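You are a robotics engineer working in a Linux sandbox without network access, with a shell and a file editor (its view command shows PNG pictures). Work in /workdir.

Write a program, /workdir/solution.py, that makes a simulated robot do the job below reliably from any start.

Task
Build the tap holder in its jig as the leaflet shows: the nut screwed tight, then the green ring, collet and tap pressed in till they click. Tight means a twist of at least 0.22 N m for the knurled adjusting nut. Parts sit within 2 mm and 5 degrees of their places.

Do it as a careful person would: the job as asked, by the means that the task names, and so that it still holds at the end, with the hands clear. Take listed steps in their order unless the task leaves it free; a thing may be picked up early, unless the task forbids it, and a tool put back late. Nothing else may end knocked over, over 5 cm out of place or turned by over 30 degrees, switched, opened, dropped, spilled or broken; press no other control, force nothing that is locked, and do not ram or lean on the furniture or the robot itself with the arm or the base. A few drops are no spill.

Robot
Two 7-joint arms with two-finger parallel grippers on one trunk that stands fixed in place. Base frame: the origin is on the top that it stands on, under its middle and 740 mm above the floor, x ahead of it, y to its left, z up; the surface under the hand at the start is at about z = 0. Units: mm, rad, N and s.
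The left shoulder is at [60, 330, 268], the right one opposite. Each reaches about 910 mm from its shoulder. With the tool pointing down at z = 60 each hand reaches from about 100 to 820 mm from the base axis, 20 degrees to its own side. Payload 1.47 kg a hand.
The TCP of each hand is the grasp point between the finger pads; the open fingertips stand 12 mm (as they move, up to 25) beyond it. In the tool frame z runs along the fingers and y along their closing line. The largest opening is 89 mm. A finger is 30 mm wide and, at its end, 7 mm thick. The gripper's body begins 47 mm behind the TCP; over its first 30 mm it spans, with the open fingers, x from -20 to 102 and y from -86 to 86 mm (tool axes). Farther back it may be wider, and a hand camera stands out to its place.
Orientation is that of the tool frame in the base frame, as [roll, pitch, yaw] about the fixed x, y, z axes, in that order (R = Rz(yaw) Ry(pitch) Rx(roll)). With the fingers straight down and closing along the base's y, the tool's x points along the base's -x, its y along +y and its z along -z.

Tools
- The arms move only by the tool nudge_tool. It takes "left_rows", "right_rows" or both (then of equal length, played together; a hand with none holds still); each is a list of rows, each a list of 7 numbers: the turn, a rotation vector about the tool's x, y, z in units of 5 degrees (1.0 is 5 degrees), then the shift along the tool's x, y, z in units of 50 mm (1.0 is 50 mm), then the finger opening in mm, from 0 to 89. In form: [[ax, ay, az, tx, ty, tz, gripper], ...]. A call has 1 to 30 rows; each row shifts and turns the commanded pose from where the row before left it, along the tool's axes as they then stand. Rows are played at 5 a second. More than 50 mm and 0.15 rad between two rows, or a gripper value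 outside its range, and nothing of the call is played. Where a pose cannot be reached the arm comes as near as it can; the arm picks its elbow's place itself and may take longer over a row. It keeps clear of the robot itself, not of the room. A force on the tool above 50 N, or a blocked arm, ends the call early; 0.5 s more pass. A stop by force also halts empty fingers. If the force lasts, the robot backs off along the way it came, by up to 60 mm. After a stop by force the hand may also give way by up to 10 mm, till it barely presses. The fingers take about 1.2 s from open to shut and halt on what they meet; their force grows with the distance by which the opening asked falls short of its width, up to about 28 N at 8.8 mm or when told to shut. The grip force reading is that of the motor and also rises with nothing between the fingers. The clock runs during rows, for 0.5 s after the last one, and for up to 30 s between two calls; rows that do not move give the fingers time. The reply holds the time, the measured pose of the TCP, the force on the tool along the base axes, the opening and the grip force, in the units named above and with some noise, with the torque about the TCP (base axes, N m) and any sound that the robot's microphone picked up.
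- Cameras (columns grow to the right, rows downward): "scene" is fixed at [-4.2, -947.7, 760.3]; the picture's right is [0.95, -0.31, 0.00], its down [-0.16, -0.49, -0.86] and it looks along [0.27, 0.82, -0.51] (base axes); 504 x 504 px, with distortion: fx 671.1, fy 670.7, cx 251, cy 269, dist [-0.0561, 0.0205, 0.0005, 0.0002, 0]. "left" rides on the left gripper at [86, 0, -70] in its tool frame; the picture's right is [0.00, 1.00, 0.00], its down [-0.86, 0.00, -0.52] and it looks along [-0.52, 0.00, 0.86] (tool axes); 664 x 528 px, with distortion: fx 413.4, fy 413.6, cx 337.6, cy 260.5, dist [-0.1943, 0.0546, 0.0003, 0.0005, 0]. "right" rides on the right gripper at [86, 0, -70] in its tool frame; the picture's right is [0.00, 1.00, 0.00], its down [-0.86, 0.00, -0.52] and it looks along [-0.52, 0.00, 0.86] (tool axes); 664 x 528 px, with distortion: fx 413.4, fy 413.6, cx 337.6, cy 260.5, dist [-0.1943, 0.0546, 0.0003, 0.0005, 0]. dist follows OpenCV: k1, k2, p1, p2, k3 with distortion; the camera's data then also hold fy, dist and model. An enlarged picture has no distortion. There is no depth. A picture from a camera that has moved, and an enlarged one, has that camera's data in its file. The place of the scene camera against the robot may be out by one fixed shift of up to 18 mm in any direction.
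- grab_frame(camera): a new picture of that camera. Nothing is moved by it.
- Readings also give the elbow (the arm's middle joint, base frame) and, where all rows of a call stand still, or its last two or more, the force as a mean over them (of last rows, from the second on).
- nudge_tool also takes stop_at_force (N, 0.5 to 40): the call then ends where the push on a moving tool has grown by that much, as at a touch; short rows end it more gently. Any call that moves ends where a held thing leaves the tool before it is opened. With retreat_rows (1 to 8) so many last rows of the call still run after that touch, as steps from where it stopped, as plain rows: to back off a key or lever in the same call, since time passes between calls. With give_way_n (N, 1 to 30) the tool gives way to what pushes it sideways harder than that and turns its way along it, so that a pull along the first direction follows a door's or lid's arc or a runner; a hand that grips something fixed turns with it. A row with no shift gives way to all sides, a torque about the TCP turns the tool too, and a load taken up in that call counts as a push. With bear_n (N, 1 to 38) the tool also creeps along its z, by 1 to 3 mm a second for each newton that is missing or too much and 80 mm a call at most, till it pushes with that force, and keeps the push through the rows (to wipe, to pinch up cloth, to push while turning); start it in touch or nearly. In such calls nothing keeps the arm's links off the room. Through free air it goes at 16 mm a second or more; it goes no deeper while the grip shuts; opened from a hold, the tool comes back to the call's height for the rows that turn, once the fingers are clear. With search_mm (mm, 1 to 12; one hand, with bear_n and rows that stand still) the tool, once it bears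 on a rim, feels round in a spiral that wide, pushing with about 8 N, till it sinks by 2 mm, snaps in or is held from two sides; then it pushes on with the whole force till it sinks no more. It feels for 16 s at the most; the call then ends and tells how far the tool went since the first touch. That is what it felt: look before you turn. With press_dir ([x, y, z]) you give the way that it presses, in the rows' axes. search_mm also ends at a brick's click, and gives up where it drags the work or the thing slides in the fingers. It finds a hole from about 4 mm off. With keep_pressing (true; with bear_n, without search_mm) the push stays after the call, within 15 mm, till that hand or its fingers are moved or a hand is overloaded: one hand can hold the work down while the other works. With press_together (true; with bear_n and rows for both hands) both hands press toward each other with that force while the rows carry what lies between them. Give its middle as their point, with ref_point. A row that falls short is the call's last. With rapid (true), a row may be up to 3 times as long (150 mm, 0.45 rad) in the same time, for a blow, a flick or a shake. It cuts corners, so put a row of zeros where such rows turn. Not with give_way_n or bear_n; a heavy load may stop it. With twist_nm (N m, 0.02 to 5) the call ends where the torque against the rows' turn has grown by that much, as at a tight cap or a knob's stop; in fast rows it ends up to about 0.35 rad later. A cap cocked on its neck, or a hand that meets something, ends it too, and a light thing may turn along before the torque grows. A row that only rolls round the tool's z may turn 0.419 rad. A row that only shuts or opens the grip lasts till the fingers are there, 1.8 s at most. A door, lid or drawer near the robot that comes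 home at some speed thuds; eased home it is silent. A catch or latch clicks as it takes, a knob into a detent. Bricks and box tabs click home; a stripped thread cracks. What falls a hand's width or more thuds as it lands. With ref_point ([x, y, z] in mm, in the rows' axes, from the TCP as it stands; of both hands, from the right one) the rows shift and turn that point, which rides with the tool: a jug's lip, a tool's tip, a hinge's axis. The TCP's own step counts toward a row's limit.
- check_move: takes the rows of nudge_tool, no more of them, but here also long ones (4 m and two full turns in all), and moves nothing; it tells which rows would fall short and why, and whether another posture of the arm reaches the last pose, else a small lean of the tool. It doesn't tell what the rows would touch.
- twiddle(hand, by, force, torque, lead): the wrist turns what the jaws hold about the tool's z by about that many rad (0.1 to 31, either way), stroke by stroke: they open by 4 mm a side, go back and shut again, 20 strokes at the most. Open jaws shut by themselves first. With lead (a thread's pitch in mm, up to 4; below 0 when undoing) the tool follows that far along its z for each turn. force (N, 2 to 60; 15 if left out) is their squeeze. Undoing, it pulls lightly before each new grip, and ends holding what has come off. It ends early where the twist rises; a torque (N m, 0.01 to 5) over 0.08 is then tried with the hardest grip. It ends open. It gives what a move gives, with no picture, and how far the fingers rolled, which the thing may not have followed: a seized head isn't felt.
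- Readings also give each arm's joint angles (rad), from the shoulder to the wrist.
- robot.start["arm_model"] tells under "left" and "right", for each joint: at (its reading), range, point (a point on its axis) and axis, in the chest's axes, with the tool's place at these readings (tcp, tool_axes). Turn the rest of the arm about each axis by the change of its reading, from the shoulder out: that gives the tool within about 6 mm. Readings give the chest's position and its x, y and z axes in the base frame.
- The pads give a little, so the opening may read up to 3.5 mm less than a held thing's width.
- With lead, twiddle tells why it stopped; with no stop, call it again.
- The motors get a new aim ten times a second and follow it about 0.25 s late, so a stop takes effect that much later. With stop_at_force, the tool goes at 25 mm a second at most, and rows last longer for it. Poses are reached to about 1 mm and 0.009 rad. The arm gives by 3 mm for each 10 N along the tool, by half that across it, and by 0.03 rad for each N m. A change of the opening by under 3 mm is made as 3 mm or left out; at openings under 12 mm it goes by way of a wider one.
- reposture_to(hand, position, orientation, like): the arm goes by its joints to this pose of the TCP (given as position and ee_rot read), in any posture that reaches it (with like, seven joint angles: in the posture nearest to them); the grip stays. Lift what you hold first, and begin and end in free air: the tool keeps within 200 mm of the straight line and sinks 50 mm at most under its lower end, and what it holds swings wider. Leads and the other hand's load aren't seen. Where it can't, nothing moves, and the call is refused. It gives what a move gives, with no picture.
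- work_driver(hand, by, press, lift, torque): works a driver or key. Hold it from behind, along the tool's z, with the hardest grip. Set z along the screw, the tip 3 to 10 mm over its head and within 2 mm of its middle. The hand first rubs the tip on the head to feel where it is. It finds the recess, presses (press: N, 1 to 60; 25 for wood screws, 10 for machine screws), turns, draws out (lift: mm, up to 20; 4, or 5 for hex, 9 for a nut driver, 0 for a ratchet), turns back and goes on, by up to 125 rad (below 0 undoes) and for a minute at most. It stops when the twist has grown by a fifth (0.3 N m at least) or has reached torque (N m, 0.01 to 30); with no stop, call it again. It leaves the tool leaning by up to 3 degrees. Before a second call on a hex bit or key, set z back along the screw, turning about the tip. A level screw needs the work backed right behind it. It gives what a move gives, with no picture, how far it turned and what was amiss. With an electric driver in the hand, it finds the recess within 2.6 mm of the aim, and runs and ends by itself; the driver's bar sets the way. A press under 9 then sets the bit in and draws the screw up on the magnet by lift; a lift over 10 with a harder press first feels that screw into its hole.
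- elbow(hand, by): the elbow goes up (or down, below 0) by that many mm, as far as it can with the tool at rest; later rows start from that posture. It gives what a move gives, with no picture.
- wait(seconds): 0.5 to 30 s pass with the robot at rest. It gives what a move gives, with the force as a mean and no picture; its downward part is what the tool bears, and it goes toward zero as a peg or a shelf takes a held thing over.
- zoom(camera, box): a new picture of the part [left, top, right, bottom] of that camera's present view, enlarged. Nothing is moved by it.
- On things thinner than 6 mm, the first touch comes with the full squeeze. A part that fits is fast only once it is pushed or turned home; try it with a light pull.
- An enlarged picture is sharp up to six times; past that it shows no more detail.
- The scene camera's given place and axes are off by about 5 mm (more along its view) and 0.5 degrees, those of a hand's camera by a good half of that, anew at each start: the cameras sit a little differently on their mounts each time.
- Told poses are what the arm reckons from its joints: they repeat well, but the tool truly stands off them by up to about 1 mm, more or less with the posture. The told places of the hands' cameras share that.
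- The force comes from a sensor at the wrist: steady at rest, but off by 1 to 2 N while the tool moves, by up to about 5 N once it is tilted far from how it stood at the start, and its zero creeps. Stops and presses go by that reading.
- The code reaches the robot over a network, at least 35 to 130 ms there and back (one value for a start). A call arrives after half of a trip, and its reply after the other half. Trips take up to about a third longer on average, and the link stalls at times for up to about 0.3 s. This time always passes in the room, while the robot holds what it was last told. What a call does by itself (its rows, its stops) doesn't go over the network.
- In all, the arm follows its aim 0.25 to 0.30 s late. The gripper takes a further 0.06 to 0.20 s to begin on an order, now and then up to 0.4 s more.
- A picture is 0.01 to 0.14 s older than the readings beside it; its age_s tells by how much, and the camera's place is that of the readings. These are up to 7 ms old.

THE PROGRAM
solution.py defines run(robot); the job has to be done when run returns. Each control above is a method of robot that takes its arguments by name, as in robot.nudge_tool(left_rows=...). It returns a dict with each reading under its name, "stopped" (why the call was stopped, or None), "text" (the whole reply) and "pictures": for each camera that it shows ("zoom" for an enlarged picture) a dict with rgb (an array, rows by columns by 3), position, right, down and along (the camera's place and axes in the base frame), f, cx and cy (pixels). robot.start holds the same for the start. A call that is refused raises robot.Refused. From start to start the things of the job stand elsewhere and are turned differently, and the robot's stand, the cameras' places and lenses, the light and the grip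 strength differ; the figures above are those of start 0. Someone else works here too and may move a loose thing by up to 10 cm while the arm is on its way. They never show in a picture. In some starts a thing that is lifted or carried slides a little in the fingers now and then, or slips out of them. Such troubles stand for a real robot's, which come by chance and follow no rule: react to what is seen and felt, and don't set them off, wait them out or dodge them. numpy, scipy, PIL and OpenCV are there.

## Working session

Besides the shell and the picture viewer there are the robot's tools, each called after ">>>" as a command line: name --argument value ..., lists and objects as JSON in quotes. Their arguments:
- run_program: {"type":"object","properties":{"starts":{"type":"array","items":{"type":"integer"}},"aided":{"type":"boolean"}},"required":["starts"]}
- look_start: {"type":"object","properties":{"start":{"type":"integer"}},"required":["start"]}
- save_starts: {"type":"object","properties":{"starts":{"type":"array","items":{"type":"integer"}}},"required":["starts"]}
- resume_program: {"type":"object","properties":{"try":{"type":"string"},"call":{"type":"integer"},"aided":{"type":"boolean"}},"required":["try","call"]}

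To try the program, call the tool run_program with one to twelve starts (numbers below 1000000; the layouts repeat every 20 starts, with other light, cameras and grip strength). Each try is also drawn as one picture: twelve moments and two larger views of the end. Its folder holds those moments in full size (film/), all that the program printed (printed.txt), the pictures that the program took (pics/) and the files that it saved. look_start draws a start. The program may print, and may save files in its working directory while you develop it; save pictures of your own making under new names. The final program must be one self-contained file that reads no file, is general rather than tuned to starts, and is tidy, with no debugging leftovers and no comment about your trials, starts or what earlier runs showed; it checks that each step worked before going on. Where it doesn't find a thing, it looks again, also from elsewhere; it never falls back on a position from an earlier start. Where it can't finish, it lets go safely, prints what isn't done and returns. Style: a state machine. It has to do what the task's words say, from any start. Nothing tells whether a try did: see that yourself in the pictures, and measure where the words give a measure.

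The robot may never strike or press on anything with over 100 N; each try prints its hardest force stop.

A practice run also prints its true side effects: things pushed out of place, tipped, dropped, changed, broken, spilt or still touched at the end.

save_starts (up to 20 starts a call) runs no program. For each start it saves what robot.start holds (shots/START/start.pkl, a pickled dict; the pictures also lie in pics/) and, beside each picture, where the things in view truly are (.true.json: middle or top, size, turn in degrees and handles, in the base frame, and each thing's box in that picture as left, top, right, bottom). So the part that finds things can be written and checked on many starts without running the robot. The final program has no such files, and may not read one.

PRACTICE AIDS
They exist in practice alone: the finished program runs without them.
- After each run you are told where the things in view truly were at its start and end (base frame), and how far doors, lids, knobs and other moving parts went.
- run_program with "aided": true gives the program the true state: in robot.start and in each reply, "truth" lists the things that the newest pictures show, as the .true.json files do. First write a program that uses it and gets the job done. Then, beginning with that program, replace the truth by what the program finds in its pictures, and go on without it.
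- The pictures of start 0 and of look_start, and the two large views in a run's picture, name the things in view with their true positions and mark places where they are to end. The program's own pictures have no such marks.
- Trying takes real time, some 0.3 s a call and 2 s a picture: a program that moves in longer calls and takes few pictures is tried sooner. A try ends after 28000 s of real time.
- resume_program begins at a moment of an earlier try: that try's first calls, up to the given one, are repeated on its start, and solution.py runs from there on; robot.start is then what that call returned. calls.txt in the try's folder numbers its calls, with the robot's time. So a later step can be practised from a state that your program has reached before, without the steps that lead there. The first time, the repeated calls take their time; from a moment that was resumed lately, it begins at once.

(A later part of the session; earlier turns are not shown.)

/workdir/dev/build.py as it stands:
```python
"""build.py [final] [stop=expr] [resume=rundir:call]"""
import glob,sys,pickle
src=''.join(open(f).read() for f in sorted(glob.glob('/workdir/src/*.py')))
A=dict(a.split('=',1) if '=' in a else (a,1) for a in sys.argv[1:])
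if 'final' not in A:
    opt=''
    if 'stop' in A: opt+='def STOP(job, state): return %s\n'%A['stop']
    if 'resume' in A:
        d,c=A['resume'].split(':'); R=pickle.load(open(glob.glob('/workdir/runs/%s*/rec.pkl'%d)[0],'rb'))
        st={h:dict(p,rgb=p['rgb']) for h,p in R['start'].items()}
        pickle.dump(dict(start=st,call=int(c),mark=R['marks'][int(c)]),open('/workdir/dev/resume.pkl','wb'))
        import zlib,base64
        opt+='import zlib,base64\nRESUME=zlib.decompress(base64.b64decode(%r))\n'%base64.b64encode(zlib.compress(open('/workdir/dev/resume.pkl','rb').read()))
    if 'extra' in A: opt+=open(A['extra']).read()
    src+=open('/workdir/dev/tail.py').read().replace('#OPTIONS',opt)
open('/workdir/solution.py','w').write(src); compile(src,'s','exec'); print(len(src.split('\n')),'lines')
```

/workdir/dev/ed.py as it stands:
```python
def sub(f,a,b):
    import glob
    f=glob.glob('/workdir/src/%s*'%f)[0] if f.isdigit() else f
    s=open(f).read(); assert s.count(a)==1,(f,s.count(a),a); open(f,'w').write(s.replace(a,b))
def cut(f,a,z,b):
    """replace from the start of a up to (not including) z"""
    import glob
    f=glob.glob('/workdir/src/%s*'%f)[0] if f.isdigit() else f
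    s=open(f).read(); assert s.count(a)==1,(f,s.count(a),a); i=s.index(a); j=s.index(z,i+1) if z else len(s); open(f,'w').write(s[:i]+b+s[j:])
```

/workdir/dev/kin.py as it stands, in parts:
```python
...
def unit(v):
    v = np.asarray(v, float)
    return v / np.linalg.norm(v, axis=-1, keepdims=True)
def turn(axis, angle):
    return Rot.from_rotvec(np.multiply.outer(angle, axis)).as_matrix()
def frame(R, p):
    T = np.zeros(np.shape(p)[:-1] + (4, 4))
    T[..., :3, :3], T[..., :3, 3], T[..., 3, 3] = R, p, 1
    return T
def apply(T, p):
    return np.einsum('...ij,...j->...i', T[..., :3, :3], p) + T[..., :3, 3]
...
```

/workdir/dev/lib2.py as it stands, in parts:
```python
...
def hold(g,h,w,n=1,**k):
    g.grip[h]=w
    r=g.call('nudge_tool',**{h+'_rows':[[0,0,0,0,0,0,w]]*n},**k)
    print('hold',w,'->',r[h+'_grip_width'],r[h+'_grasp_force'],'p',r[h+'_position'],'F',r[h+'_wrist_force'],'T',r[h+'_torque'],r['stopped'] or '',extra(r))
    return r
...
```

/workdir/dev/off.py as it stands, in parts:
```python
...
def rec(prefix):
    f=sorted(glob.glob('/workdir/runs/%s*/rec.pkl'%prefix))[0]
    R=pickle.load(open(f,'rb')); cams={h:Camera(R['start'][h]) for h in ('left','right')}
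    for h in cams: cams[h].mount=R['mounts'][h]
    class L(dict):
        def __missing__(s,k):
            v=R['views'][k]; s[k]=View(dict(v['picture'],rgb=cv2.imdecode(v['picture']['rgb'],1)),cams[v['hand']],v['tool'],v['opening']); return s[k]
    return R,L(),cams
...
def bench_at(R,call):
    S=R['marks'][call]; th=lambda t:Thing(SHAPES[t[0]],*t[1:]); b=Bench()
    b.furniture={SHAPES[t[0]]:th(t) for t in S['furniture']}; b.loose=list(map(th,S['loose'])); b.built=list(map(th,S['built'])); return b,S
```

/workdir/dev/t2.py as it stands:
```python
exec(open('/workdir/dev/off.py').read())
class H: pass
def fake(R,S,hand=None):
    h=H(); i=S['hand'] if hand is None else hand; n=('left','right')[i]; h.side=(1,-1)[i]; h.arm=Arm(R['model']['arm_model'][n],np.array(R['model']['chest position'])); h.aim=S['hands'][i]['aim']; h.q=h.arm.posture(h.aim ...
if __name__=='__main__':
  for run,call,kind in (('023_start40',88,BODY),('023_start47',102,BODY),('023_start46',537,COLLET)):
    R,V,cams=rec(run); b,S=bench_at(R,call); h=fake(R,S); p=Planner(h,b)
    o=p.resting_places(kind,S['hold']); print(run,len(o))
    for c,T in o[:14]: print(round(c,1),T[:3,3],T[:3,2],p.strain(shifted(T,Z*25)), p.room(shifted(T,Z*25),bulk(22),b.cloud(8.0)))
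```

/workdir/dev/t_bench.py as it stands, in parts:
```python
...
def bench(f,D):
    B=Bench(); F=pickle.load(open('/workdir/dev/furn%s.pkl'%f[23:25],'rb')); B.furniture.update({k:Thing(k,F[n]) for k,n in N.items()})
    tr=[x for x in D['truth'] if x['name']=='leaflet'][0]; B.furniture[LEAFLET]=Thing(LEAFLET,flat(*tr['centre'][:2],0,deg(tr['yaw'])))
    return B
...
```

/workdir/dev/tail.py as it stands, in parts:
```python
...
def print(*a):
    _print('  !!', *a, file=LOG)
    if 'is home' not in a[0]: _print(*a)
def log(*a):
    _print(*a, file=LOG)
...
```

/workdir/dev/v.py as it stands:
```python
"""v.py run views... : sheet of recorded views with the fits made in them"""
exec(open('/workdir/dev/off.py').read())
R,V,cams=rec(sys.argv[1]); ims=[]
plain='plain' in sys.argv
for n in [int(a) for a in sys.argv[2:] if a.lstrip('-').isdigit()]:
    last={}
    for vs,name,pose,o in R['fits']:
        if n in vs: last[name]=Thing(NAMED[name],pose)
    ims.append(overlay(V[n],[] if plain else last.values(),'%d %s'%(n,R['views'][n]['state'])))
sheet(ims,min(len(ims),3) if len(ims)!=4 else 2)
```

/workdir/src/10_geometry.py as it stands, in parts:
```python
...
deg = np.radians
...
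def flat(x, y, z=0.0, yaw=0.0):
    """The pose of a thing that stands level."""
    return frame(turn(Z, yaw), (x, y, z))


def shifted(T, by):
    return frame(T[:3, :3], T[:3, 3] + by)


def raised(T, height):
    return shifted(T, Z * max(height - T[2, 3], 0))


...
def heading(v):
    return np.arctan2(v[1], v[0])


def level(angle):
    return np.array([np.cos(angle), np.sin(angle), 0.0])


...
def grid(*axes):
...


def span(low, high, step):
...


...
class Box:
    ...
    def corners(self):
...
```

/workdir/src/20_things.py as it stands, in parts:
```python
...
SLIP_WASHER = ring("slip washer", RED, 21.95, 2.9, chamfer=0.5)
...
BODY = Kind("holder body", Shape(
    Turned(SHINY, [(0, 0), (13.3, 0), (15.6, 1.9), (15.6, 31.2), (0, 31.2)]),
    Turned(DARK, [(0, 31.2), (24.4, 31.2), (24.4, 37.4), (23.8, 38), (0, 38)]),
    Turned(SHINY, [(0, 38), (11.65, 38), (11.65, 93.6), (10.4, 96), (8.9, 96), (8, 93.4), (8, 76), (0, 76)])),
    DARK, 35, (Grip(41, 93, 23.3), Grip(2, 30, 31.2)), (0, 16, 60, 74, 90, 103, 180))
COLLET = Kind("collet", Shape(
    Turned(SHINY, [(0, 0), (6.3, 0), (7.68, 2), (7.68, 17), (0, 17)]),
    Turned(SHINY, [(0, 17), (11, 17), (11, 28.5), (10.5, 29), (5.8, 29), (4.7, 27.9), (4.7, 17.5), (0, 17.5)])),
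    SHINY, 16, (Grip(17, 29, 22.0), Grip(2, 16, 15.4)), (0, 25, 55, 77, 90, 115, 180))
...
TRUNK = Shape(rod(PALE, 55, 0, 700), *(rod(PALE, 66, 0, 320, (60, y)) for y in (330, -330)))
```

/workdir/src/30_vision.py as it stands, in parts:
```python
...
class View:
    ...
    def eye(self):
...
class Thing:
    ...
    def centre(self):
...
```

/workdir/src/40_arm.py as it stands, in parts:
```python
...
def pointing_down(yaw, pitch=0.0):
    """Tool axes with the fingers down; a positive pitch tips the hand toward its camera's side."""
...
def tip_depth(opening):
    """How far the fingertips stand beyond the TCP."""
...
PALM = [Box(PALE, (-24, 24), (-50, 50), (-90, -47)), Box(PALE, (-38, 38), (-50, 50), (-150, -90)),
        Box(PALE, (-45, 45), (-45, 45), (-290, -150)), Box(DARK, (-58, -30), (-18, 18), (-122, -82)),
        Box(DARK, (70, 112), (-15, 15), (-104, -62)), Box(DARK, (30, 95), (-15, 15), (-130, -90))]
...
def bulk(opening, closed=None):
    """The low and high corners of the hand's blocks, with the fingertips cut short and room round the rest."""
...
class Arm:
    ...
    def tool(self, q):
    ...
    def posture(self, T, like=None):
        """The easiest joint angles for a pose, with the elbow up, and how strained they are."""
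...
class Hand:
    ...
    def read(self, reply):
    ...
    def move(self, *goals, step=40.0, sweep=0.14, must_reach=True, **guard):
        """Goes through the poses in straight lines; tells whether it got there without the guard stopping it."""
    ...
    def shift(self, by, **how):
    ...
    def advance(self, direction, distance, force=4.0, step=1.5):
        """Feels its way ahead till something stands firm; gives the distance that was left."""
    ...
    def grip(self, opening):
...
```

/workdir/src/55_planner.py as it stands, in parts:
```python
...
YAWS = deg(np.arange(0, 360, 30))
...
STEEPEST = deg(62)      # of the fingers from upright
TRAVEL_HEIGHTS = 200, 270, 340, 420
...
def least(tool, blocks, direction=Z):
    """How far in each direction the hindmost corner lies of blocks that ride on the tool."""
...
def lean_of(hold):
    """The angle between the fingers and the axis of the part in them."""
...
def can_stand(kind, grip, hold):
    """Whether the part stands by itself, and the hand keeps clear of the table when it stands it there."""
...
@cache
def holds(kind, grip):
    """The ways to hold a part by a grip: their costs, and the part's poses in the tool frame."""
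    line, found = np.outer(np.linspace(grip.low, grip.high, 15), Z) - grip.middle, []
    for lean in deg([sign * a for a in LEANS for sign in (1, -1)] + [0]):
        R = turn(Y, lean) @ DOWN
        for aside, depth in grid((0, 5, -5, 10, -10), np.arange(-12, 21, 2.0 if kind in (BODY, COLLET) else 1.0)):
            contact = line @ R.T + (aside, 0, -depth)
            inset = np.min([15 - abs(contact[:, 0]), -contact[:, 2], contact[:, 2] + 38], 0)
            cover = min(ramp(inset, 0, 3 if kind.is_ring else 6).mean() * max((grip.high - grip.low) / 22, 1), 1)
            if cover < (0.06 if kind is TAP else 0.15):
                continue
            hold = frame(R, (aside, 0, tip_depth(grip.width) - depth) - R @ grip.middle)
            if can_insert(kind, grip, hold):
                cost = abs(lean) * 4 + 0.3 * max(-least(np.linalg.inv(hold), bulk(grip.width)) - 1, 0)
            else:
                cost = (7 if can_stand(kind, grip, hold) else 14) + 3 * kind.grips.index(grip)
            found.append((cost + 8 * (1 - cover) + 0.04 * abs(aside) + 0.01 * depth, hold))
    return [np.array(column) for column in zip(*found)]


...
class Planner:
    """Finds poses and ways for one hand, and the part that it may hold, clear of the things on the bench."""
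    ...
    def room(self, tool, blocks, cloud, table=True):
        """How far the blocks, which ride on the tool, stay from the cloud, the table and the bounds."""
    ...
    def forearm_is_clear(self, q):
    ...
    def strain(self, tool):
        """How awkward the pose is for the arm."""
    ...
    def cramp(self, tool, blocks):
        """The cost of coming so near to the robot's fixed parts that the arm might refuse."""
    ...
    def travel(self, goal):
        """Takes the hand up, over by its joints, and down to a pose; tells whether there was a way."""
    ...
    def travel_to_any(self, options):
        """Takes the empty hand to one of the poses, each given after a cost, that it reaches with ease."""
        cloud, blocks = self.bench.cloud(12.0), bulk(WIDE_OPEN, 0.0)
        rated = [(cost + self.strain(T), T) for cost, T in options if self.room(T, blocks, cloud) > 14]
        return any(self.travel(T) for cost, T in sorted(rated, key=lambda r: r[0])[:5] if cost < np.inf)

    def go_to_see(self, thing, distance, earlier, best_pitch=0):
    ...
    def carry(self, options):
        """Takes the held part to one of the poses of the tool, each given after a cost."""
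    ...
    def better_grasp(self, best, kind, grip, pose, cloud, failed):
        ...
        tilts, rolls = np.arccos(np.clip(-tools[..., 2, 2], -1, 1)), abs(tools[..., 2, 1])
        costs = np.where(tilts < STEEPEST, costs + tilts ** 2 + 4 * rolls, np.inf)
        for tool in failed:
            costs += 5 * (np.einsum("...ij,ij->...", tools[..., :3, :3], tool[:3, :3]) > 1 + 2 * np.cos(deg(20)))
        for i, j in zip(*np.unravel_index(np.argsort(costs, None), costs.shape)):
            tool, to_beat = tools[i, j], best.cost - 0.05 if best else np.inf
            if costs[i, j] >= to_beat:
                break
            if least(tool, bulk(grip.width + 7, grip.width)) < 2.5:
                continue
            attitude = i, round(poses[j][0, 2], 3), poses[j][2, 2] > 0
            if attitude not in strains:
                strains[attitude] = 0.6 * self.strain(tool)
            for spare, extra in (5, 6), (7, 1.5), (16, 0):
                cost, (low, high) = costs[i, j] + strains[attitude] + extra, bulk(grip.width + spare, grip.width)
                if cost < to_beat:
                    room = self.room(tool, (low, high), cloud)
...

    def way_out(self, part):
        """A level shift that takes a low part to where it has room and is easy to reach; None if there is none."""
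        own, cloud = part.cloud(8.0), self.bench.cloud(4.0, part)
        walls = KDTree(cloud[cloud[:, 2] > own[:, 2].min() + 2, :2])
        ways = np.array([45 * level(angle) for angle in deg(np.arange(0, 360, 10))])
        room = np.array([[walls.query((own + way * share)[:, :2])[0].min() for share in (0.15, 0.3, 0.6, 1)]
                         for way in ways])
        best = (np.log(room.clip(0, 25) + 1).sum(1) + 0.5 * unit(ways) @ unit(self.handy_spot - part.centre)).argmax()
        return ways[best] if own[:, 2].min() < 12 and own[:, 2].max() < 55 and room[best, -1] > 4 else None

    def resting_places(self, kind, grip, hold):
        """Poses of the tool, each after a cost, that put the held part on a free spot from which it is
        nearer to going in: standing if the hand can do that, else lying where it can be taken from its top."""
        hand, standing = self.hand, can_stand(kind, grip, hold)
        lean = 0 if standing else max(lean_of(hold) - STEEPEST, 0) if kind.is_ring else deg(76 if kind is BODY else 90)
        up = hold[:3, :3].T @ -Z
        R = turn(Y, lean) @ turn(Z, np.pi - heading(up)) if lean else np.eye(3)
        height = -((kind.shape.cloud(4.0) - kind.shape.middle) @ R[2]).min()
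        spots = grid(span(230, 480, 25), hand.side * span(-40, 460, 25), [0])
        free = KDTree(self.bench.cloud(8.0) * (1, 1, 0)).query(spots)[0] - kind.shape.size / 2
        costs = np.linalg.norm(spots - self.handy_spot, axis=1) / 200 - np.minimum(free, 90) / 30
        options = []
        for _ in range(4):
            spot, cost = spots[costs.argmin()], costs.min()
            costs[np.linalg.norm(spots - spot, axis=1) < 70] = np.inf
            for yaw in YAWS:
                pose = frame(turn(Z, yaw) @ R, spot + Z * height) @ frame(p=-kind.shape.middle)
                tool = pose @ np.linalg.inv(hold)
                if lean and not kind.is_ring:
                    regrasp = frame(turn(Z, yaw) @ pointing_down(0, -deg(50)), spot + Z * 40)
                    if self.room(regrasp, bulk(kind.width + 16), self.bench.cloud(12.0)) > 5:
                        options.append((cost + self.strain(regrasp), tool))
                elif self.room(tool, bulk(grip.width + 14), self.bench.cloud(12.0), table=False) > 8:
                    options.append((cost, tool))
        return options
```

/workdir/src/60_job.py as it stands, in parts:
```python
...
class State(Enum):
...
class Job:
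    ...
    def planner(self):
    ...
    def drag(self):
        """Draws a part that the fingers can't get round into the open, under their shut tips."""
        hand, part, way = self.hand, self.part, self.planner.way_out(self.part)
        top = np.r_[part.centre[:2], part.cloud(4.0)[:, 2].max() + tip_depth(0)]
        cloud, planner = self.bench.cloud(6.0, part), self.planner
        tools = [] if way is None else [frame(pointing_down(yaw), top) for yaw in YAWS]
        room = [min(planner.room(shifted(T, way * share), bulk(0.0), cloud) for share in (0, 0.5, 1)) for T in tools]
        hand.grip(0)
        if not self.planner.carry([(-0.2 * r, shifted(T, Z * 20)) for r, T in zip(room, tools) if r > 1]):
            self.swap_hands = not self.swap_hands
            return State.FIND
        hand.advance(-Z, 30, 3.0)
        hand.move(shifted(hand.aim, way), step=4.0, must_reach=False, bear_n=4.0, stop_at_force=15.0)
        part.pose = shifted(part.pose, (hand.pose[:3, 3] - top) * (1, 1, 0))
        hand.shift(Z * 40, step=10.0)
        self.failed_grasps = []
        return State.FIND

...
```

```bash
cd /workdir; python3 dev/v.py 048_start258 63 64 65; n=$(grep -n "left the fingers" runs/048_start258/log.txt | head -1 | cut -d: -f1); sed -n "$((n-22)),$((n+6))p" runs/048_start258/log.txt | cut -c1-200 | sed -e 's/  */ /g'; cat dev/t_grasp.py
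```

```text
 look 44 left
 #362 611s l nudge n2 [357.9 140.1 200.3] r[-0.2 0.2 90. ] w88.8 F [ 0.7 -0.5 0.4] Tz 0.0 q7 -1.1 
 #363 614s l repos n0 [320.4 177.9 200.1] r[ 0. -0.2 -0. ] w88.8 F [ 0.5 -0.3 0.4] Tz 0.0 q7 -2.6 
 #365 615s l nudge n2 [319.9 177.8 157.1] r[ 0. -0.1 0.1] w88.8 F [ 0.9 -0.3 0.2] Tz 0.0 q7 -2.6 
 look 45 left
 fit slip washer [357.6 178.1 21.8] ax[0.01 0.01 1. ] (0.83 0.89) moved [-0. 0. -0.02]
 make_out slip washer [357.6 178.1 21.8] ax[0.01 0.01 1. ] (0.83 0.89) t1.9
== GRASP slip washer call 366 clock 615 tries 1 real 936 cpu 153
 grasp [357.6 178.1 41.7] r[ 0. 0. 90.] lean 0 hold [ 0. 0. 21.4] open 60 w 44 cost 1.2 t4.4
 #367 623s l nudge n1 [320. 177.9 157.6] r[ 0. -0.2 0.2] w60.0 F [ 0.4 -0.2 0.3] Tz 0.0 q7 -2.6 
 #368 624s l nudge n2 [319.8 178.1 200.9] r[-0.1 -0.3 0.2] w60.0 F [ 0.3 -0.4 0.3] Tz -0.01 q7 -2.6 
 #369 626s l repos n0 [357.7 178.5 199.6] r[ 0.2 0.1 90.3] w60.0 F [ 0.6 -0.3 0.4] Tz -0.01 q7 -1.1 
 #371 628s l nudge n3 [358.2 178.5 87.3] r[ 0.2 0.1 90.2] w60.0 F [ 0.5 -0.6 0.3] Tz 0.0 q7 -1.1 
 look 46 left
 fit slip washer [357.7 178.2 21.3] ax[0. 0. 1.] (0.83 0.95) moved [ 0.14 0.11 -0.49]
 #374 629s l nudge n3 [357.3 178.3 54.8] r[ 0.1 0.2 90.2] w60.0 F [ 0.1 -0.5 0.4] Tz 0.0 q7 -1.1 
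 #375 631s l nudge n3 [357.6 178.1 46.7] r[ 0.1 0.1 90.2] w60.0 F [ 0.7 -0.4 0.6] Tz 0.0 q7 -1.1 {'stop_at_force': 6.0} 
 #376 632s l nudge n4 [357.8 177.9 41.2] r[ 0.1 0.2 90.2] w60.0 F [ 0.5 -0.4 0.3] Tz 0.0 q7 -1.1 {'stop_at_force': 4.0} 
 #377 634s l nudge n1 [357.8 177.9 41.3] r[ 0.1 0.2 90.2] w44.0 F [ 0.8 -0.4 0.4] Tz 0.0 q7 -1.1 
 #378 635s l nudge n4 [357.6 178.3 96.2] r[ 0.1 0.2 90.2] w44.0 F [ 0.6 -0.4 0.2] Tz 0.0 q7 -1.1 
== INSERT slip washer call 378 clock 635 tries 1 real 960 cpu 158
 #380 638s l nudge n9 [349.8 -0.5 187.3] r[ 0.2 0.1 90.1] w27.6 F [ 0.6 -0.1 0.3] Tz 0.0 q7 -0.7 stopped in row 9 (left hand): the held thing left the tool; 
 !! insert: the part left the fingers
== RECOVER slip washer call 380 clock 638 tries 2 real 965 cpu 158
 #382 640s l nudge n1 [349.6 -0.5 187. ] r[ 0.2 0.1 90.1] w57.6 F [ 0.7 -0.2 0.3] Tz 0.0 q7 -0.7 
 #383 642s l nudge n4 [350.1 -0.6 233.6] r[ 0.2 0.1 90.1] w57.6 F [ 0.7 -0.4 0.2] Tz 0.0 q7 -0.7 
== CHECK slip washer call 383 clock 642 tries 2 real 967 cpu 158
 #384 643s l nudge n6 [349.4 0.2 150. ] r[ 0.2 0.1 90.1] w57.6 F [ 0.5 -0.4 0.4] Tz -0.01 q7 -0.7 
 #385 645s l nudge n1 [349.6 0.3 149.9] r[ 0.2 0.1 90.1] w30.0 F [ 0.6 -0.4 0.3] Tz 0.0 q7 -0.7 
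exec(open('/workdir/dev/t2.py').read().split("if __name__")[0])
def short(T): return '%s z%s x%s'%(T[:3,3].round(0),T[:3,2],T[:3,0])
for a in sys.argv[1:]:
    run,call=a.split(':'); R,V,cams=rec(run)
    call=int(call) if call else max(c for c,m in R['marks'].items() if m['state']=='GRASP')
    b,S=bench_at(R,call); h=fake(R,S); part=b.loose[S['part']]; failed=[]; print(run,call,KIND_OF[part.shape].name,part.centre,part.axis)
    if h.q is None: h.q=np.zeros(7)
    for _ in range(3):
        t=time.time(); p=Planner(h,b); g=p.grasp(part,failed)
        if g is None: print('  none'); break
        failed.append(g.tool); print('  cost %.1f lean %.0f w %.0f open %.0f'%(g.cost,np.degrees(lean_of(g.hold)),g.grip.width,g.opening),short(g.tool),'cramp %.1f strain %.1f t%.0f'%(p.cramp(g.tool,bulk(g.opening)),p.strain(g.tool),time.time()-t))
```

View /workdir/view/a.png

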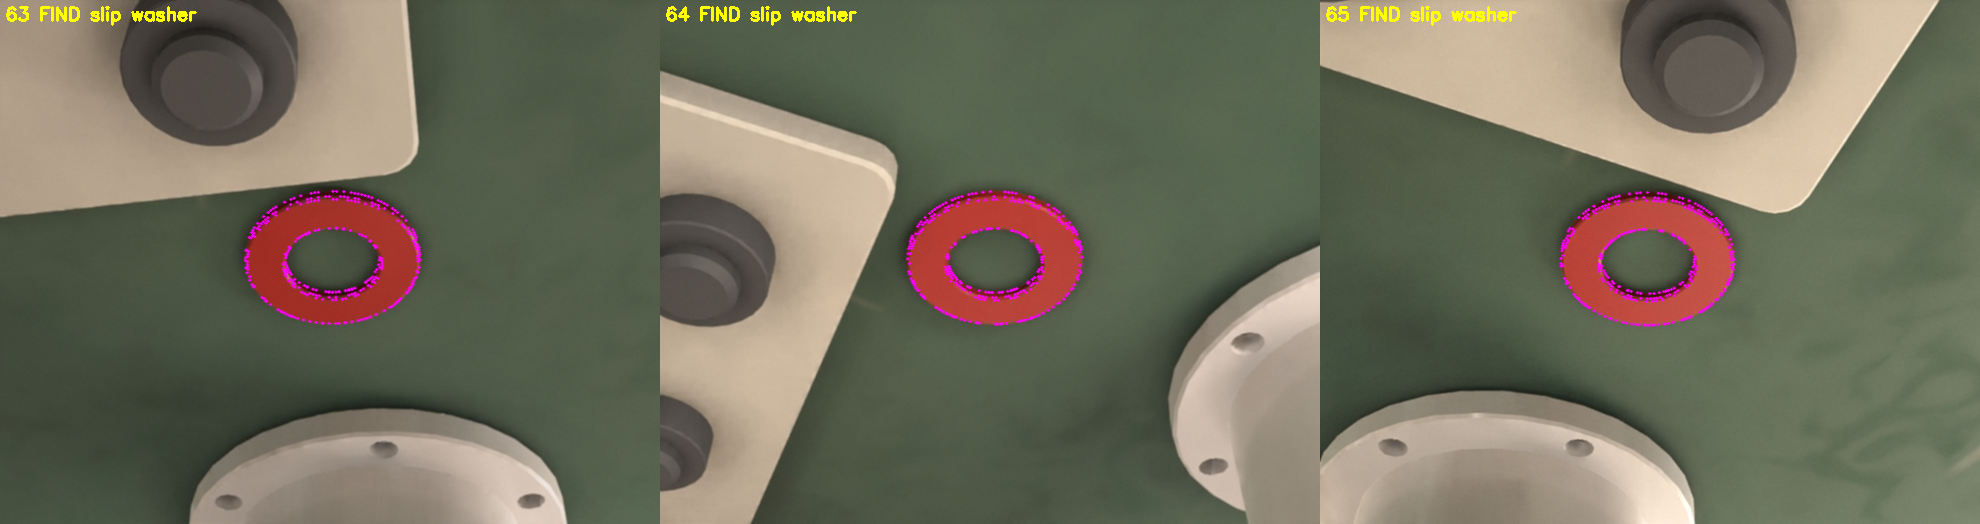

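```bash
cd /workdir; cat dev/t2.py | head -20; cat > dev/t_dbg.py <<'E'
exec(open('/workdir/dev/t2.py').read().split("if __name__")[0])
R,V,cams=rec('048_start258'); b,S=bench_at(R,436); h=fake(R,S); part=b.loose[S['part']]
if h.q is None: h.q=np.zeros(7)
p=Planner(h,b); print(part.centre, part.cloud(4.0)[:,2].min(), p.way_out(part))
kind=SLIP_WASHER; grip=kind.grips[0]
c,P=holds(kind,grip)
for i in np.argsort(c)[:6]: print(c[i],P[i][:3,3],np.degrees(lean_of(P[i])),least(np.linalg.inv(P[i]),bulk(grip.width+7,grip.width)))
ok=[i for i in np.argsort(c) if least(np.linalg.inv(P[i]),bulk(grip.width+7,grip.width))>2]
for i in ok[:10]: print('ok',c[i],P[i][:3,3],np.degrees(lean_of(P[i])),least(np.linalg.inv(P[i]),bulk(grip.width+7,grip.width)))
cloud=b.cloud(4.0,part)
for yaw in YAWS:
    T=frame(pointing_down(yaw),np.r_[part.centre[:2],.6+tip_depth(44)])
    T0=frame(pointing_down(yaw),np.r_[part.centre[:2],3+tip_depth(0)])
    print(np.degrees(yaw).round(),[round(p.room(T,bulk(44+s,44),cloud),1) for s in (5,7,16)],'trunk',round(p.room(T,bulk(49,44),TRUNK.cloud(9.),False),1),'strain %.1f'%p.strain(T),'drag',round(p.room(T0,bulk(0.),cloud),1),round(p.room(shifted(T0,Z*20),bulk(0.),cloud),1))
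E
ulimit -v 3000000; timeout 300 python3 dev/t_dbg.py
```

```text
exec(open('/workdir/dev/off.py').read())
class H: pass
def fake(R,S,hand=None):
    h=H(); i=S['hand'] if hand is None else hand; n=('left','right')[i]; h.side=(1,-1)[i]; h.arm=Arm(R['model']['arm_model'][n],np.array(R['model']['chest position'])); h.aim=S['hands'][i]['aim']; h.q=h.arm.posture(h.aim)[0]; h.opening=89; h.width=22; return h
if __name__=='__main__':
  for run,call,kind in (('023_start40',88,BODY),('023_start47',102,BODY),('023_start46',537,COLLET)):
    R,V,cams=rec(run); b,S=bench_at(R,call); h=fake(R,S); p=Planner(h,b)
    o=p.resting_places(kind,S['hold']); print(run,len(o))
    for c,T in o[:14]: print(round(c,1),T[:3,3],T[:3,2],p.strain(shifted(T,Z*25)), p.room(shifted(T,Z*25),bulk(22),b.cloud(8.0)))
[ 182.65 -314.66    1.65] 0.10977686581646567 [-22.5   38.97   0.  ]
0.1695238095238096 [ 0.    0.   21.36] 0.0 -0.5500000000000007
0.2150000000000002 [ 0.    0.   20.36] 0.0 -1.5500000000000007
0.3695238095238096 [-5.    0.   21.36] 0.0 -0.5500000000000007
0.3695238095238096 [ 5.    0.   21.36] 0.0 -0.5500000000000007
0.4150000000000002 [ 5.    0.   20.36] 0.0 -1.5500000000000007
0.4150000000000002 [-5.    0.   20.36] 0.0 -1.5500000000000007
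ok 5.213809523809524 [ 0.    0.   24.36] 0.0 2.4499999999999993
ok 5.413809523809524 [-5.    0.   24.36] 0.0 2.4499999999999993
ok 5.413809523809524 [ 5.    0.   24.36] 0.0 2.4499999999999993
ok 5.6138095238095245 [-10.     0.    24.36] 0.0 2.4499999999999993
ok 5.6138095238095245 [10.    0.   24.36] 0.0 2.4499999999999993
0.0 [np.float64(-20.5), np.float64(-20.5), np.float64(-20.5)] trunk -18.9 strain inf drag -20.5 -20.5
30.0 [np.float64(-20.5), np.float64(-20.5), np.float64(-20.5)] trunk -19.9 strain inf drag -20.5 -20.5
60.0 [np.float64(-9.4), np.float64(-9.4), np.float64(-9.4)] trunk -9.7 strain inf drag -9.4 -9.4
90.0 [np.float64(-12.5), np.float64(-12.5), np.float64(-12.5)] trunk -10.9 strain inf drag 0.6 0.6
120.0 [np.float64(-7.7), np.float64(-8.1), np.float64(-10.7)] trunk -6.1 strain inf drag -6.6 -6.6
150.0 [np.float64(-9.4), np.float64(-9.4), np.float64(-9.4)] trunk -9.4 strain inf drag -9.4 -9.4
180.0 [np.float64(-7.4), np.float64(-7.4), np.float64(-7.4)] trunk -7.4 strain inf drag -7.4 -7.4
210.0 [np.float64(-7.3), np.float64(-7.3), np.float64(-7.3)] trunk -7.3 strain inf drag -7.3 -7.3
240.0 [np.float64(-9.4), np.float64(-9.4), np.float64(-9.4)] trunk -9.7 strain inf drag -9.4 -9.4
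270.0 [np.float64(-12.5), np.float64(-12.5), np.float64(-12.5)] trunk -10.9 strain inf drag 0.6 0.6
300.0 [np.float64(-7.7), np.float64(-8.1), np.float64(-10.7)] trunk -6.1 strain inf drag -6.6 -6.6
330.0 [np.float64(-12.4), np.float64(-12.4), np.float64(-12.4)] trunk -12.4 strain inf drag -12.4 -12.4
```

```bash
cd /workdir; cat > dev/t_dbg.py <<'E'
exec(open('/workdir/dev/t2.py').read().split("if __name__")[0])
R,V,cams=rec('048_start258'); b,S=bench_at(R,457); h=fake(R,S)
h.q=[o[4] for o in R['offs'] if o[0]=='left'][-1]; print(h.q,h.aim[:3,3]); h.opening=0
p=Planner(h,b); arm=h.arm; cloud=b.cloud(12.)
for goal in [frame(pointing_down(yaw),(150,680,400)) for yaw in np.pi+deg([0,45,-45])]+[frame(pointing_down(np.pi),(400,240,400)),frame(pointing_down(np.pi),(400,0,400))]:
  for height in (200,420):
    start,end=raised(h.aim,height),raised(goal,height); first,last=arm.posture(start,h.q)[0],arm.posture(end,arm.posture(goal)[0])[0]
    print(height,first,last)
    if first is None: first=h.q
    print('  ',' '.join('%.0f%s'%(p.room(arm.tool(q),p.blocks,cloud),'' if p.forearm_is_clear(q) else 'F') for q in np.linspace(first,last,24)[1:-1]), np.array([arm.tool(q)[:3,3] for q in np.linspace(first,last,5)[1:-1]]).round().tolist())
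R,V,cams=rec('048_start252'); b,S=bench_at(R,620); h=fake(R,S); h.width=22.4; h.opening=0.
p=Planner(h,b,apply(S['hold'],COLLET.shape.cloud(8.)))
o=p.resting_places(COLLET,COLLET.grips[0],S['hold']); print(len(o))
for c,T in o[:5]: print(round(c,1),T[:3,3],T[:3,2],T[:3,0],p.strain(shifted(T,Z*25)), p.room(shifted(T,Z*25),p.blocks,b.cloud(8.0)),least(T,bulk(22.)))
E
ulimit -v 3000000; timeout 300 python3 dev/t_dbg.py
```

```text
[ 1.22  0.92  0.34  0.69 -0.27  1.56  0.9 ] [ 215.52 -333.64  230.46]
200 [ 1.22  0.9   0.3   0.71 -0.24  1.55  0.9 ] [-0.92 -0.38 -0.3   1.91 -0.11  1.6  -1.2 ]
   25 25 25 25 25 25 25 18 2 -6 -5 4 20 25 25 25 25 25 25 25 25 25 [[526.0, -85.0, 310.0], [604.0, 290.0, 372.0], [430.0, 592.0, 406.0]]
420 None [-0.9  -0.37 -0.31  1.83 -0.11  1.66 -1.2 ]
   25 25 25 25 25 25 25 20 3 -5 -5 3 19 25 25 25 25 25 25 25 25 25 [[524.0, -88.0, 315.0], [604.0, 285.0, 382.0], [433.0, 589.0, 420.0]]
200 [ 1.22  0.9   0.3   0.71 -0.24  1.55  0.9 ] [-0.87 -0.39 -0.34  1.91 -0.13  1.61 -0.4 ]
   25 25 25 25 25 25 25 17 2 -4 -4 4 21 25 25 25 25 25 25 25 25 25 [[524.0, -87.0, 311.0], [603.0, 287.0, 375.0], [431.0, 590.0, 408.0]]
420 None [-0.85 -0.37 -0.35  1.83 -0.13  1.66 -0.4 ]
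   25 25 25 25 25 25 25 19 3 -4 -4 4 20 25 25 25 25 25 25 25 25 25 [[522.0, -90.0, 315.0], [604.0, 282.0, 384.0], [433.0, 587.0, 423.0]]
200 [ 1.22  0.9   0.3   0.71 -0.24  1.55  0.9 ] [-0.97 -0.38 -0.27  1.91 -0.1   1.6  -2.  ]
   25 25 25 25 25 25 25 25 13 7 9 19 25 25 25 25 25 25 25 25 25 25 [[527.0, -84.0, 309.0], [604.0, 292.0, 371.0], [430.0, 593.0, 404.0]]
420 None [-0.95 -0.36 -0.28  1.83 -0.1   1.66 -2.  ]
   25 25 25 25 25 25 25 25 14 7 9 18 25 25 25 25 25 25 25 25 25 25 [[526.0, -87.0, 314.0], [605.0, 288.0, 380.0], [432.0, 591.0, 418.0]]
200 [ 1.22  0.9   0.3   0.71 -0.24  1.55  0.9 ] [ 0.22 -0.4   0.03  1.93  0.01  1.6   0.25]
   25 25 25 25 25 25 25 25 25 25 25 25 25 25 25 25 25 25 25 25 25 25 [[347.0, -222.0, 310.0], [428.0, -67.0, 368.0], [444.0, 99.0, 399.0]]
420 None [ 0.21 -0.38  0.03  1.86  0.01  1.66  0.25]
   25 25 25 25 25 25 25 25 25 25 25 25 25 25 25 25 25 25 25 25 25 25 [[346.0, -223.0, 315.0], [428.0, -68.0, 377.0], [444.0, 98.0, 413.0]]
200 [ 1.22  0.9   0.3   0.71 -0.24  1.55  0.9 ] [-0.3   0.04  1.1   1.53 -0.03  1.6   0.8 ]
   25 25 25 25 25 25 25 25 25 25 25 25 25 25 25 25 25 25 25 25 25 25 [[323.0, -256.0, 307.0], [383.0, -163.0, 374.0], [401.0, -74.0, 410.0]]
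420 None [-0.38  0.1   1.24  1.44 -0.1   1.67  0.85]
   25 25 25 25 25 25 25 25 25 25 25 25 25 25 25 25 25 25 25 25 25 25 [[326.0, -256.0, 310.0], [387.0, -160.0, 382.0], [404.0, -71.0, 424.0]]
37
-1.4 [ 263.49 -285.42   16.33] [ 0.82 -0.   -0.57] [-0.57 -0.01 -0.82] inf -46.20551565959612 -49.09301183025681
-0.6 [ 265.91 -293.62   16.33] [ 0.71  0.41 -0.57] [-0.49 -0.29 -0.82] inf -45.50656544233949 -49.09301183025681
-0.7 [ 272.11 -299.51   16.33] [ 0.41  0.71 -0.57] [-0.28 -0.5  -0.82] 5.047141090124614 -24.093011830256813 -49.09301183025681
-0.7 [ 280.42 -301.51   16.33] [ 0.    0.82 -0.57] [ 0.01 -0.57 -0.82] 0.8425685829786829 -24.093011830256813 -49.09301183025681
-0.3 [ 288.62 -299.09   16.33] [-0.41  0.71 -0.57] [ 0.29 -0.49 -0.82] 0.582914984322262 -24.093011830256813 -49.09301183025681
```

```bash
cd /workdir; cat dev/x_drop.py; cat > /tmp/e.py <<'E'
exec(open('/workdir/dev/ed.py').read())
sub('55','''        """Takes the empty hand to one of the poses, each given after a cost, that it reaches with ease."""
''','''        """Takes the empty hand to one of the poses, each given after a cost, that it reaches with ease; if there is
        no direct way, by a stop high over its own side."""
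''')
sub('55','''        return any(self.travel(T) for cost, T in sorted(rated, key=lambda r: r[0])[:5] if cost < np.inf)
''','''        goals = [T for cost, T in sorted(rated, key=lambda r: r[0])[:5] if cost < np.inf]
        stop = frame(pointing_down(np.pi), self.handy_spot + Z * TRAVEL_HEIGHTS[-1])
        return any(map(self.travel, goals)) or bool(goals) and self.travel(stop) and any(map(self.travel, goals))
''')
sub('55','bulk(grip.width + 7, grip.width)) < 2.5','bulk(grip.width + 7, grip.width)) < 2.4')
sub('55','''@cache
def holds(''','''def resting_pose(kind, grip, hold):
    """How to put the held part down at the origin: standing if the hand can do that, else lying, or as nearly so
    as keeps the palm off the table."""
    if can_stand(kind, grip, hold):
        return np.eye(4)
    lying = max(lean_of(hold) - STEEPEST, 0) if kind.is_ring else deg(76 if kind is BODY else 90)
    palm = [corners[-len(PALM):] for corners in bulk(grip.width)]
    for lean in np.linspace(lying, lean_of(hold), 12):
        R = turn(Y, lean) @ turn(Z, np.pi - heading(-hold[2]))
        pose = frame(R, -np.r_[R[:2] @ kind.shape.middle, (kind.shape.cloud(4.0) @ R[2]).min()])
        if least(pose @ np.linalg.inv(hold), palm) > 0:
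            break
    return pose


@cache
def holds(''')
cut('55','''    def way_out(self, part):''','''        spots = grid(span(230''','''    def way_out(self, part):
        """A level shift that takes a low part to where it has room and is easy to reach; None if there is none."""
        own, cloud = part.cloud(8.0), self.bench.cloud(4.0, part)
        walls, towers = (KDTree(cloud[cloud[:, 2] > height, :2]) for height in (own[:, 2].min() + 2, 80))
        ways = np.array([length * level(angle) for length, angle in grid((45, 90), deg(np.arange(0, 360, 10)))])
        room = np.array([[walls.query((own + way * share)[:, :2])[0].min() for share in (0.15, 0.3, 0.6, 1)]
                         for way in ways])
        merit = (np.log(room.clip(0, 25) + 1).sum(1) + 0.5 * unit(ways) @ unit(self.handy_spot - part.centre)
                 + 0.15 * towers.query((part.centre + ways)[:, :2])[0].clip(0, 90)
                 - 0.04 * np.linalg.norm(ways, axis=1) - 5 * (room[:, 1:] < 3).sum(1))
        best = merit.argmax()
        return ways[best] if own[:, 2].min() < 12 and own[:, 2].max() < 55 and room[best, -1] > 4 else None

    def drag_starts(self, part, way):
        """Poses of the tool, each after a cost, with the shut fingertips on the part and room to draw it that way."""
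        top, cloud = np.r_[part.centre[:2], part.cloud(4.0)[:, 2].max()], self.bench.cloud(6.0, part)
        for yaw, roll in grid(YAWS, deg([0, 20, -20, 35, -35])):
            R = pointing_down(yaw) @ turn(X, roll)
            tool = frame(R, top + Z * 7 * abs(R[2, 1]) - R[:, 2] * tip_depth(0))
            room = min(self.room(shifted(tool, way * share), bulk(0.0), cloud) for share in (0, 0.3, 0.6, 1))
            if room > 1:
                yield 6 * abs(roll) - 0.2 * room, tool

    def resting_places(self, kind, grip, hold):
        """Poses of the tool, each after a cost, that put the held part on a free spot from which it is
        nearer to going in; a part that lies is then to be taken from its top."""
        hand, rest, cloud = self.hand, resting_pose(kind, grip, hold), self.bench.cloud(12.0)
''')
cut('55','''        options = []
        for _ in range(4):''','''        return options''','''        for _ in range(4):
            spot, cost = spots[costs.argmin()], costs.min()
            costs[np.linalg.norm(spots - spot, axis=1) < 70] = np.inf
            for yaw in YAWS:
                tool = flat(*spot, yaw) @ rest @ np.linalg.inv(hold)
                if kind.is_ring or can_stand(kind, grip, hold):
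                    yield cost + 15 * (self.room(tool, bulk(grip.width + 14), cloud, table=False) < 8), tool
                else:
                    regrasp = frame(turn(Z, yaw) @ pointing_down(0, -deg(50)), spot + Z * 40)
                    roomy = self.room(regrasp, bulk(kind.width + 16), cloud) > 5
                    yield cost + (min(self.strain(regrasp), 15) if roomy else 15), tool
@@''')
s=open('/workdir/src/55_planner.py').read(); open('/workdir/src/55_planner.py','w').write(s[:s.index('@@')])
cut('60','''        hand, part, way = self.hand, self.part, self.planner.way_out(self.part)''','''        hand.shift(Z * 40, step=10.0)''','''        hand, part, way = self.hand, self.part, self.planner.way_out(self.part)
        starts = [] if way is None else self.planner.drag_starts(part, way)
        hand.grip(0)
        if not self.planner.carry([(cost, shifted(T, Z * 20)) for cost, T in starts]):
            self.swap_hands = not self.swap_hands
            return State.FIND
        hand.advance(-Z, 30, 3.0)
        start = hand.pose
        hand.move(shifted(hand.aim, way), step=4.0, must_reach=False,
                  bear_n=4.0, press_dir=(-start[2, :3]).tolist(), stop_at_force=15.0)
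        part.pose = shifted(part.pose, (hand.pose - start)[:3, 3] * (1, 1, 0))
''')
E
python3 /tmp/e.py; tail -28 src/55_planner.py; cat dev/ed.py
cat > dev/t_dbg.py <<'E'
exec(open('/workdir/dev/t2.py').read().split("if __name__")[0])
R,V,cams=rec('048_start258'); b,S=bench_at(R,436); h=fake(R,S); part=b.loose[S['part']]; h.opening=0.
p=Planner(h,b); way=p.way_out(part); print(way)
for c,T in sorted(((c+p.strain(T)+p.cramp(T,p.blocks),T) for c,T in p.drag_starts(part,way)),key=lambda r:r[0])[:4]: print(c,T[:3,3],T[:3,2],T[:3,0])
R,V,cams=rec('048_start252'); b,S=bench_at(R,620); h=fake(R,S); h.width=22.4; h.opening=0.
p=Planner(h,b,apply(S['hold'],COLLET.shape.cloud(8.)))
o=list(p.resting_places(COLLET,COLLET.grips[0],S['hold'])); print(len(o))
for c,T in o[:5]: print(round(c,1),T[:3,3],T[:3,2],(T@S['hold'])[:3,2],p.strain(shifted(T,Z*25)), p.room(shifted(T,Z*25),p.blocks,b.cloud(8.0)),least(T,bulk(22.)))
E
ulimit -v 3000000; timeout 300 python3 dev/t_dbg.py
```

```text
_ins, _lu0 = Job.insert, Job.line_up
_plan = {}
def _drop(job):
    h = job.hand; log('    DROP', job.kind.name, h.pose[:3, 3])
    job.robot.nudge_tool(**{h.name + '_rows': [[0, 0, 0, 0, 0, 0, h.width + 10]] * 4})
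    h.move(h.aim)
def _i(self):
    if not _plan:
        _plan['rng'] = rng = np.random.default_rng(int(self.robot.start['pictures']['left']['rgb'].sum()))
        w = np.array([2.5, 2.5, 1.5, 1.5, 1.5, .7, .7, 1, .7, 1, .7, 2.])
        for k in rng.choice(np.arange(1, 13), 4, replace=False, p=w / w.sum()): _plan[int(k)] = int(rng.choice(3, p=[.4, .45, .15]))
        log('PLAN', _plan)
    mode = _plan.get(len(self.steps))
    if mode in (0, 1):
        del _plan[len(self.steps)]
        if mode == 1:
            m, rim = self.mouth(); h = self.hand; s = _plan['rng'].uniform(.15, .85); z = rim + 35 + h.pose[2, 3] - self.held_height()
            goal = raised(shifted(h.aim, (m.pose - h.aim)[:3, 3] * (s, s, 0)), z)
            self.planner.glide(goal)
        _drop(self)
    return _ins(self)
def _l(self):
    if _plan.get(len(self.steps)) == 2:
        del _plan[len(self.steps)]; _drop(self)
    return _lu0(self)
Job.insert, Job.line_up = _i, _l
    def drag_starts(self, part, way):
        """Poses of the tool, each after a cost, with the shut fingertips on the part and room to draw it that way."""
        top, cloud = np.r_[part.centre[:2], part.cloud(4.0)[:, 2].max()], self.bench.cloud(6.0, part)
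        for yaw, roll in grid(YAWS, deg([0, 20, -20, 35, -35])):
            R = pointing_down(yaw) @ turn(X, roll)
            tool = frame(R, top + Z * 7 * abs(R[2, 1]) - R[:, 2] * tip_depth(0))
            room = min(self.room(shifted(tool, way * share), bulk(0.0), cloud) for share in (0, 0.3, 0.6, 1))
            if room > 1:
                yield 6 * abs(roll) - 0.2 * room, tool

    def resting_places(self, kind, grip, hold):
        """Poses of the tool, each after a cost, that put the held part on a free spot from which it is
        nearer to going in; a part that lies is then to be taken from its top."""
        hand, rest, cloud = self.hand, resting_pose(kind, grip, hold), self.bench.cloud(12.0)
        spots = grid(span(230, 480, 25), hand.side * span(-40, 460, 25), [0])
        free = KDTree(self.bench.cloud(8.0) * (1, 1, 0)).query(spots)[0] - kind.shape.size / 2
        costs = np.linalg.norm(spots - self.handy_spot, axis=1) / 200 - np.minimum(free, 90) / 30
        for _ in range(4):
            spot, cost = spots[costs.argmin()], costs.min()
            costs[np.linalg.norm(spots - spot, axis=1) < 70] = np.inf
            for yaw in YAWS:
                tool = flat(*spot, yaw) @ rest @ np.linalg.inv(hold)
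                if kind.is_ring or can_stand(kind, grip, hold):
                    yield cost + 15 * (self.room(tool, bulk(grip.width + 14), cloud, table=False) < 8), tool
                else:
                    regrasp = frame(turn(Z, yaw) @ pointing_down(0, -deg(50)), spot + Z * 40)
                    roomy = self.room(regrasp, bulk(kind.width + 16), cloud) > 5
                    yield cost + (min(self.strain(regrasp), 15) if roomy else 15), tool
def sub(f,a,b):
    import glob
    f=glob.glob('/workdir/src/%s*'%f)[0] if f.isdigit() else f
    s=open(f).read(); assert s.count(a)==1,(f,s.count(a),a); open(f,'w').write(s.replace(a,b))
def cut(f,a,z,b):
    """replace from the start of a up to (not including) z"""
    import glob
    f=glob.glob('/workdir/src/%s*'%f)[0] if f.isdigit() else f
    s=open(f).read(); assert s.count(a)==1,(f,s.count(a),a); i=s.index(a); j=s.index(z,i+1) if z else len(s); open(f,'w').write(s[:i]+b+s[j:])
[ 15.63 -88.63   0.  ]
3.261433009392418 [ 194.87 -321.71   27.35] [-0.5   0.29 -0.82] [-0.5  -0.87  0.  ]
5.131204067233092 [ 189.7  -326.88   27.35] [-0.29  0.5  -0.82] [0.87 0.5  0.  ]
5.582138014656826 [ 191.06 -314.66   28.69] [-0.34  0.   -0.94] [-0. -1.  0.]
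5.690645526275355 [ 189.7  -326.88   27.35] [-0.29  0.5  -0.82] [-0.87 -0.5   0.  ]
48
-1.4 [ 266.33 -285.42   25.84] [ 0.58 -0.   -0.82] [ 0.94  0.   -0.34] inf -42.89338240426162 -2.37255883172773
-0.6 [ 268.37 -292.2    25.84] [ 0.5   0.29 -0.82] [ 0.81  0.47 -0.34] inf -33.19473236216583 -2.37255883172773
-0.7 [ 273.53 -297.05   25.84] [ 0.29  0.5  -0.82] [ 0.47  0.81 -0.34] inf 17.74277014185521 -2.37255883172773
-0.7 [ 280.42 -298.67   25.84] [ 0.    0.58 -0.82] [ 0.    0.94 -0.34] 1.2016029185784596 17.74277014185521 -2.37255883172773
-0.3 [ 287.2  -296.63   25.84] [-0.29  0.5  -0.82] [-0.47  0.81 -0.34] 0.5908289788128249 17.74277014185521 -2.37255883172773
```

```bash
cd /workdir; python3 dev/build.py resume=048_start258:436 stop="len(job.steps)<5"
```

```text
2018 lines
```

>>> resume_program --try "048_start258" --call 436

```text
start 258: the program ran to its end; ended at 986 s after 147 calls; force stops 0; side effects: none; picture: runs/049_start258/film.png
truly, at the start (base frame, mm): holder body middle [236.0, -39.0, 48.0], turned 10.0 degrees; friction disc middle [322.0, 326.0, 22.0], turned -76.0 degrees; drive ring middle [266.0, 234.0, 25.0], turned -76.0 degrees; friction disc middle [248.0, 308.0, 22.0], turned -76.0 degrees; pressure plate middle [238.0, -216.0, 23.0], turned -82.0 degrees; wave spring middle [340.0, 252.0, 23.0], turned -76.0 degrees; wave spring middle [248.0, -291.0, 23.0], turned -82.0 degrees; slip washer middle [358.0, 178.0, 22.0], turned -76.0 degrees; knurled adjusting nut middle [228.0, -140.0, 26.0], turned -82.0 degrees; size ring middle [363.0, -265.0, 13.0], turned -169.0 degrees; tap collet middle [324.0, -338.0, 11.0], turned 28.0 degrees; machine tap middle [324.0, -281.0, 53.0], turned -82.0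 degrees; leaflet middle [628.0, 111.0, 133.0], turned -95.0 degrees; fittings board middle [276.0, -210.0, 16.0], turned -82.0 degrees; ring board middle [303.0, 243.0, 13.0], turned -76.0 degrees
truly, at the end (base frame, mm): holder body middle [350.0, 1.0, 63.0], turned -90.0 degrees; drive ring middle [350.0, 0.0, 62.0], turned -53.0 degrees; friction disc middle [350.0, 0.0, 55.0], turned -109.0 degrees; pressure plate middle [351.0, 1.0, 73.0], turned -55.0 degrees; wave spring middle [350.0, 1.0, 78.0], turned -49.0 degrees; wave spring middle [350.0, 1.0, 83.0], turned -54.0 degrees; slip washer middle [350.0, 1.0, 87.0], turned 104.0 degrees; knurled adjusting nut middle [228.0, -140.0, 26.0], turned -82.0 degrees; fittings board middle [276.0, -210.0, 16.0], turned -82.0 degrees; ring board middle [303.0, 243.0, 13.0], turned -76.0 degrees; leaflet middle [628.0, 111.0, 133.0], turned -95.0 degrees
grasp: stopped in row 1 (right hand): the held thing left the tool; the commanded pose is now the measured one
insert: the part left the fingers
the slip washer isn't where it seemed to be
```

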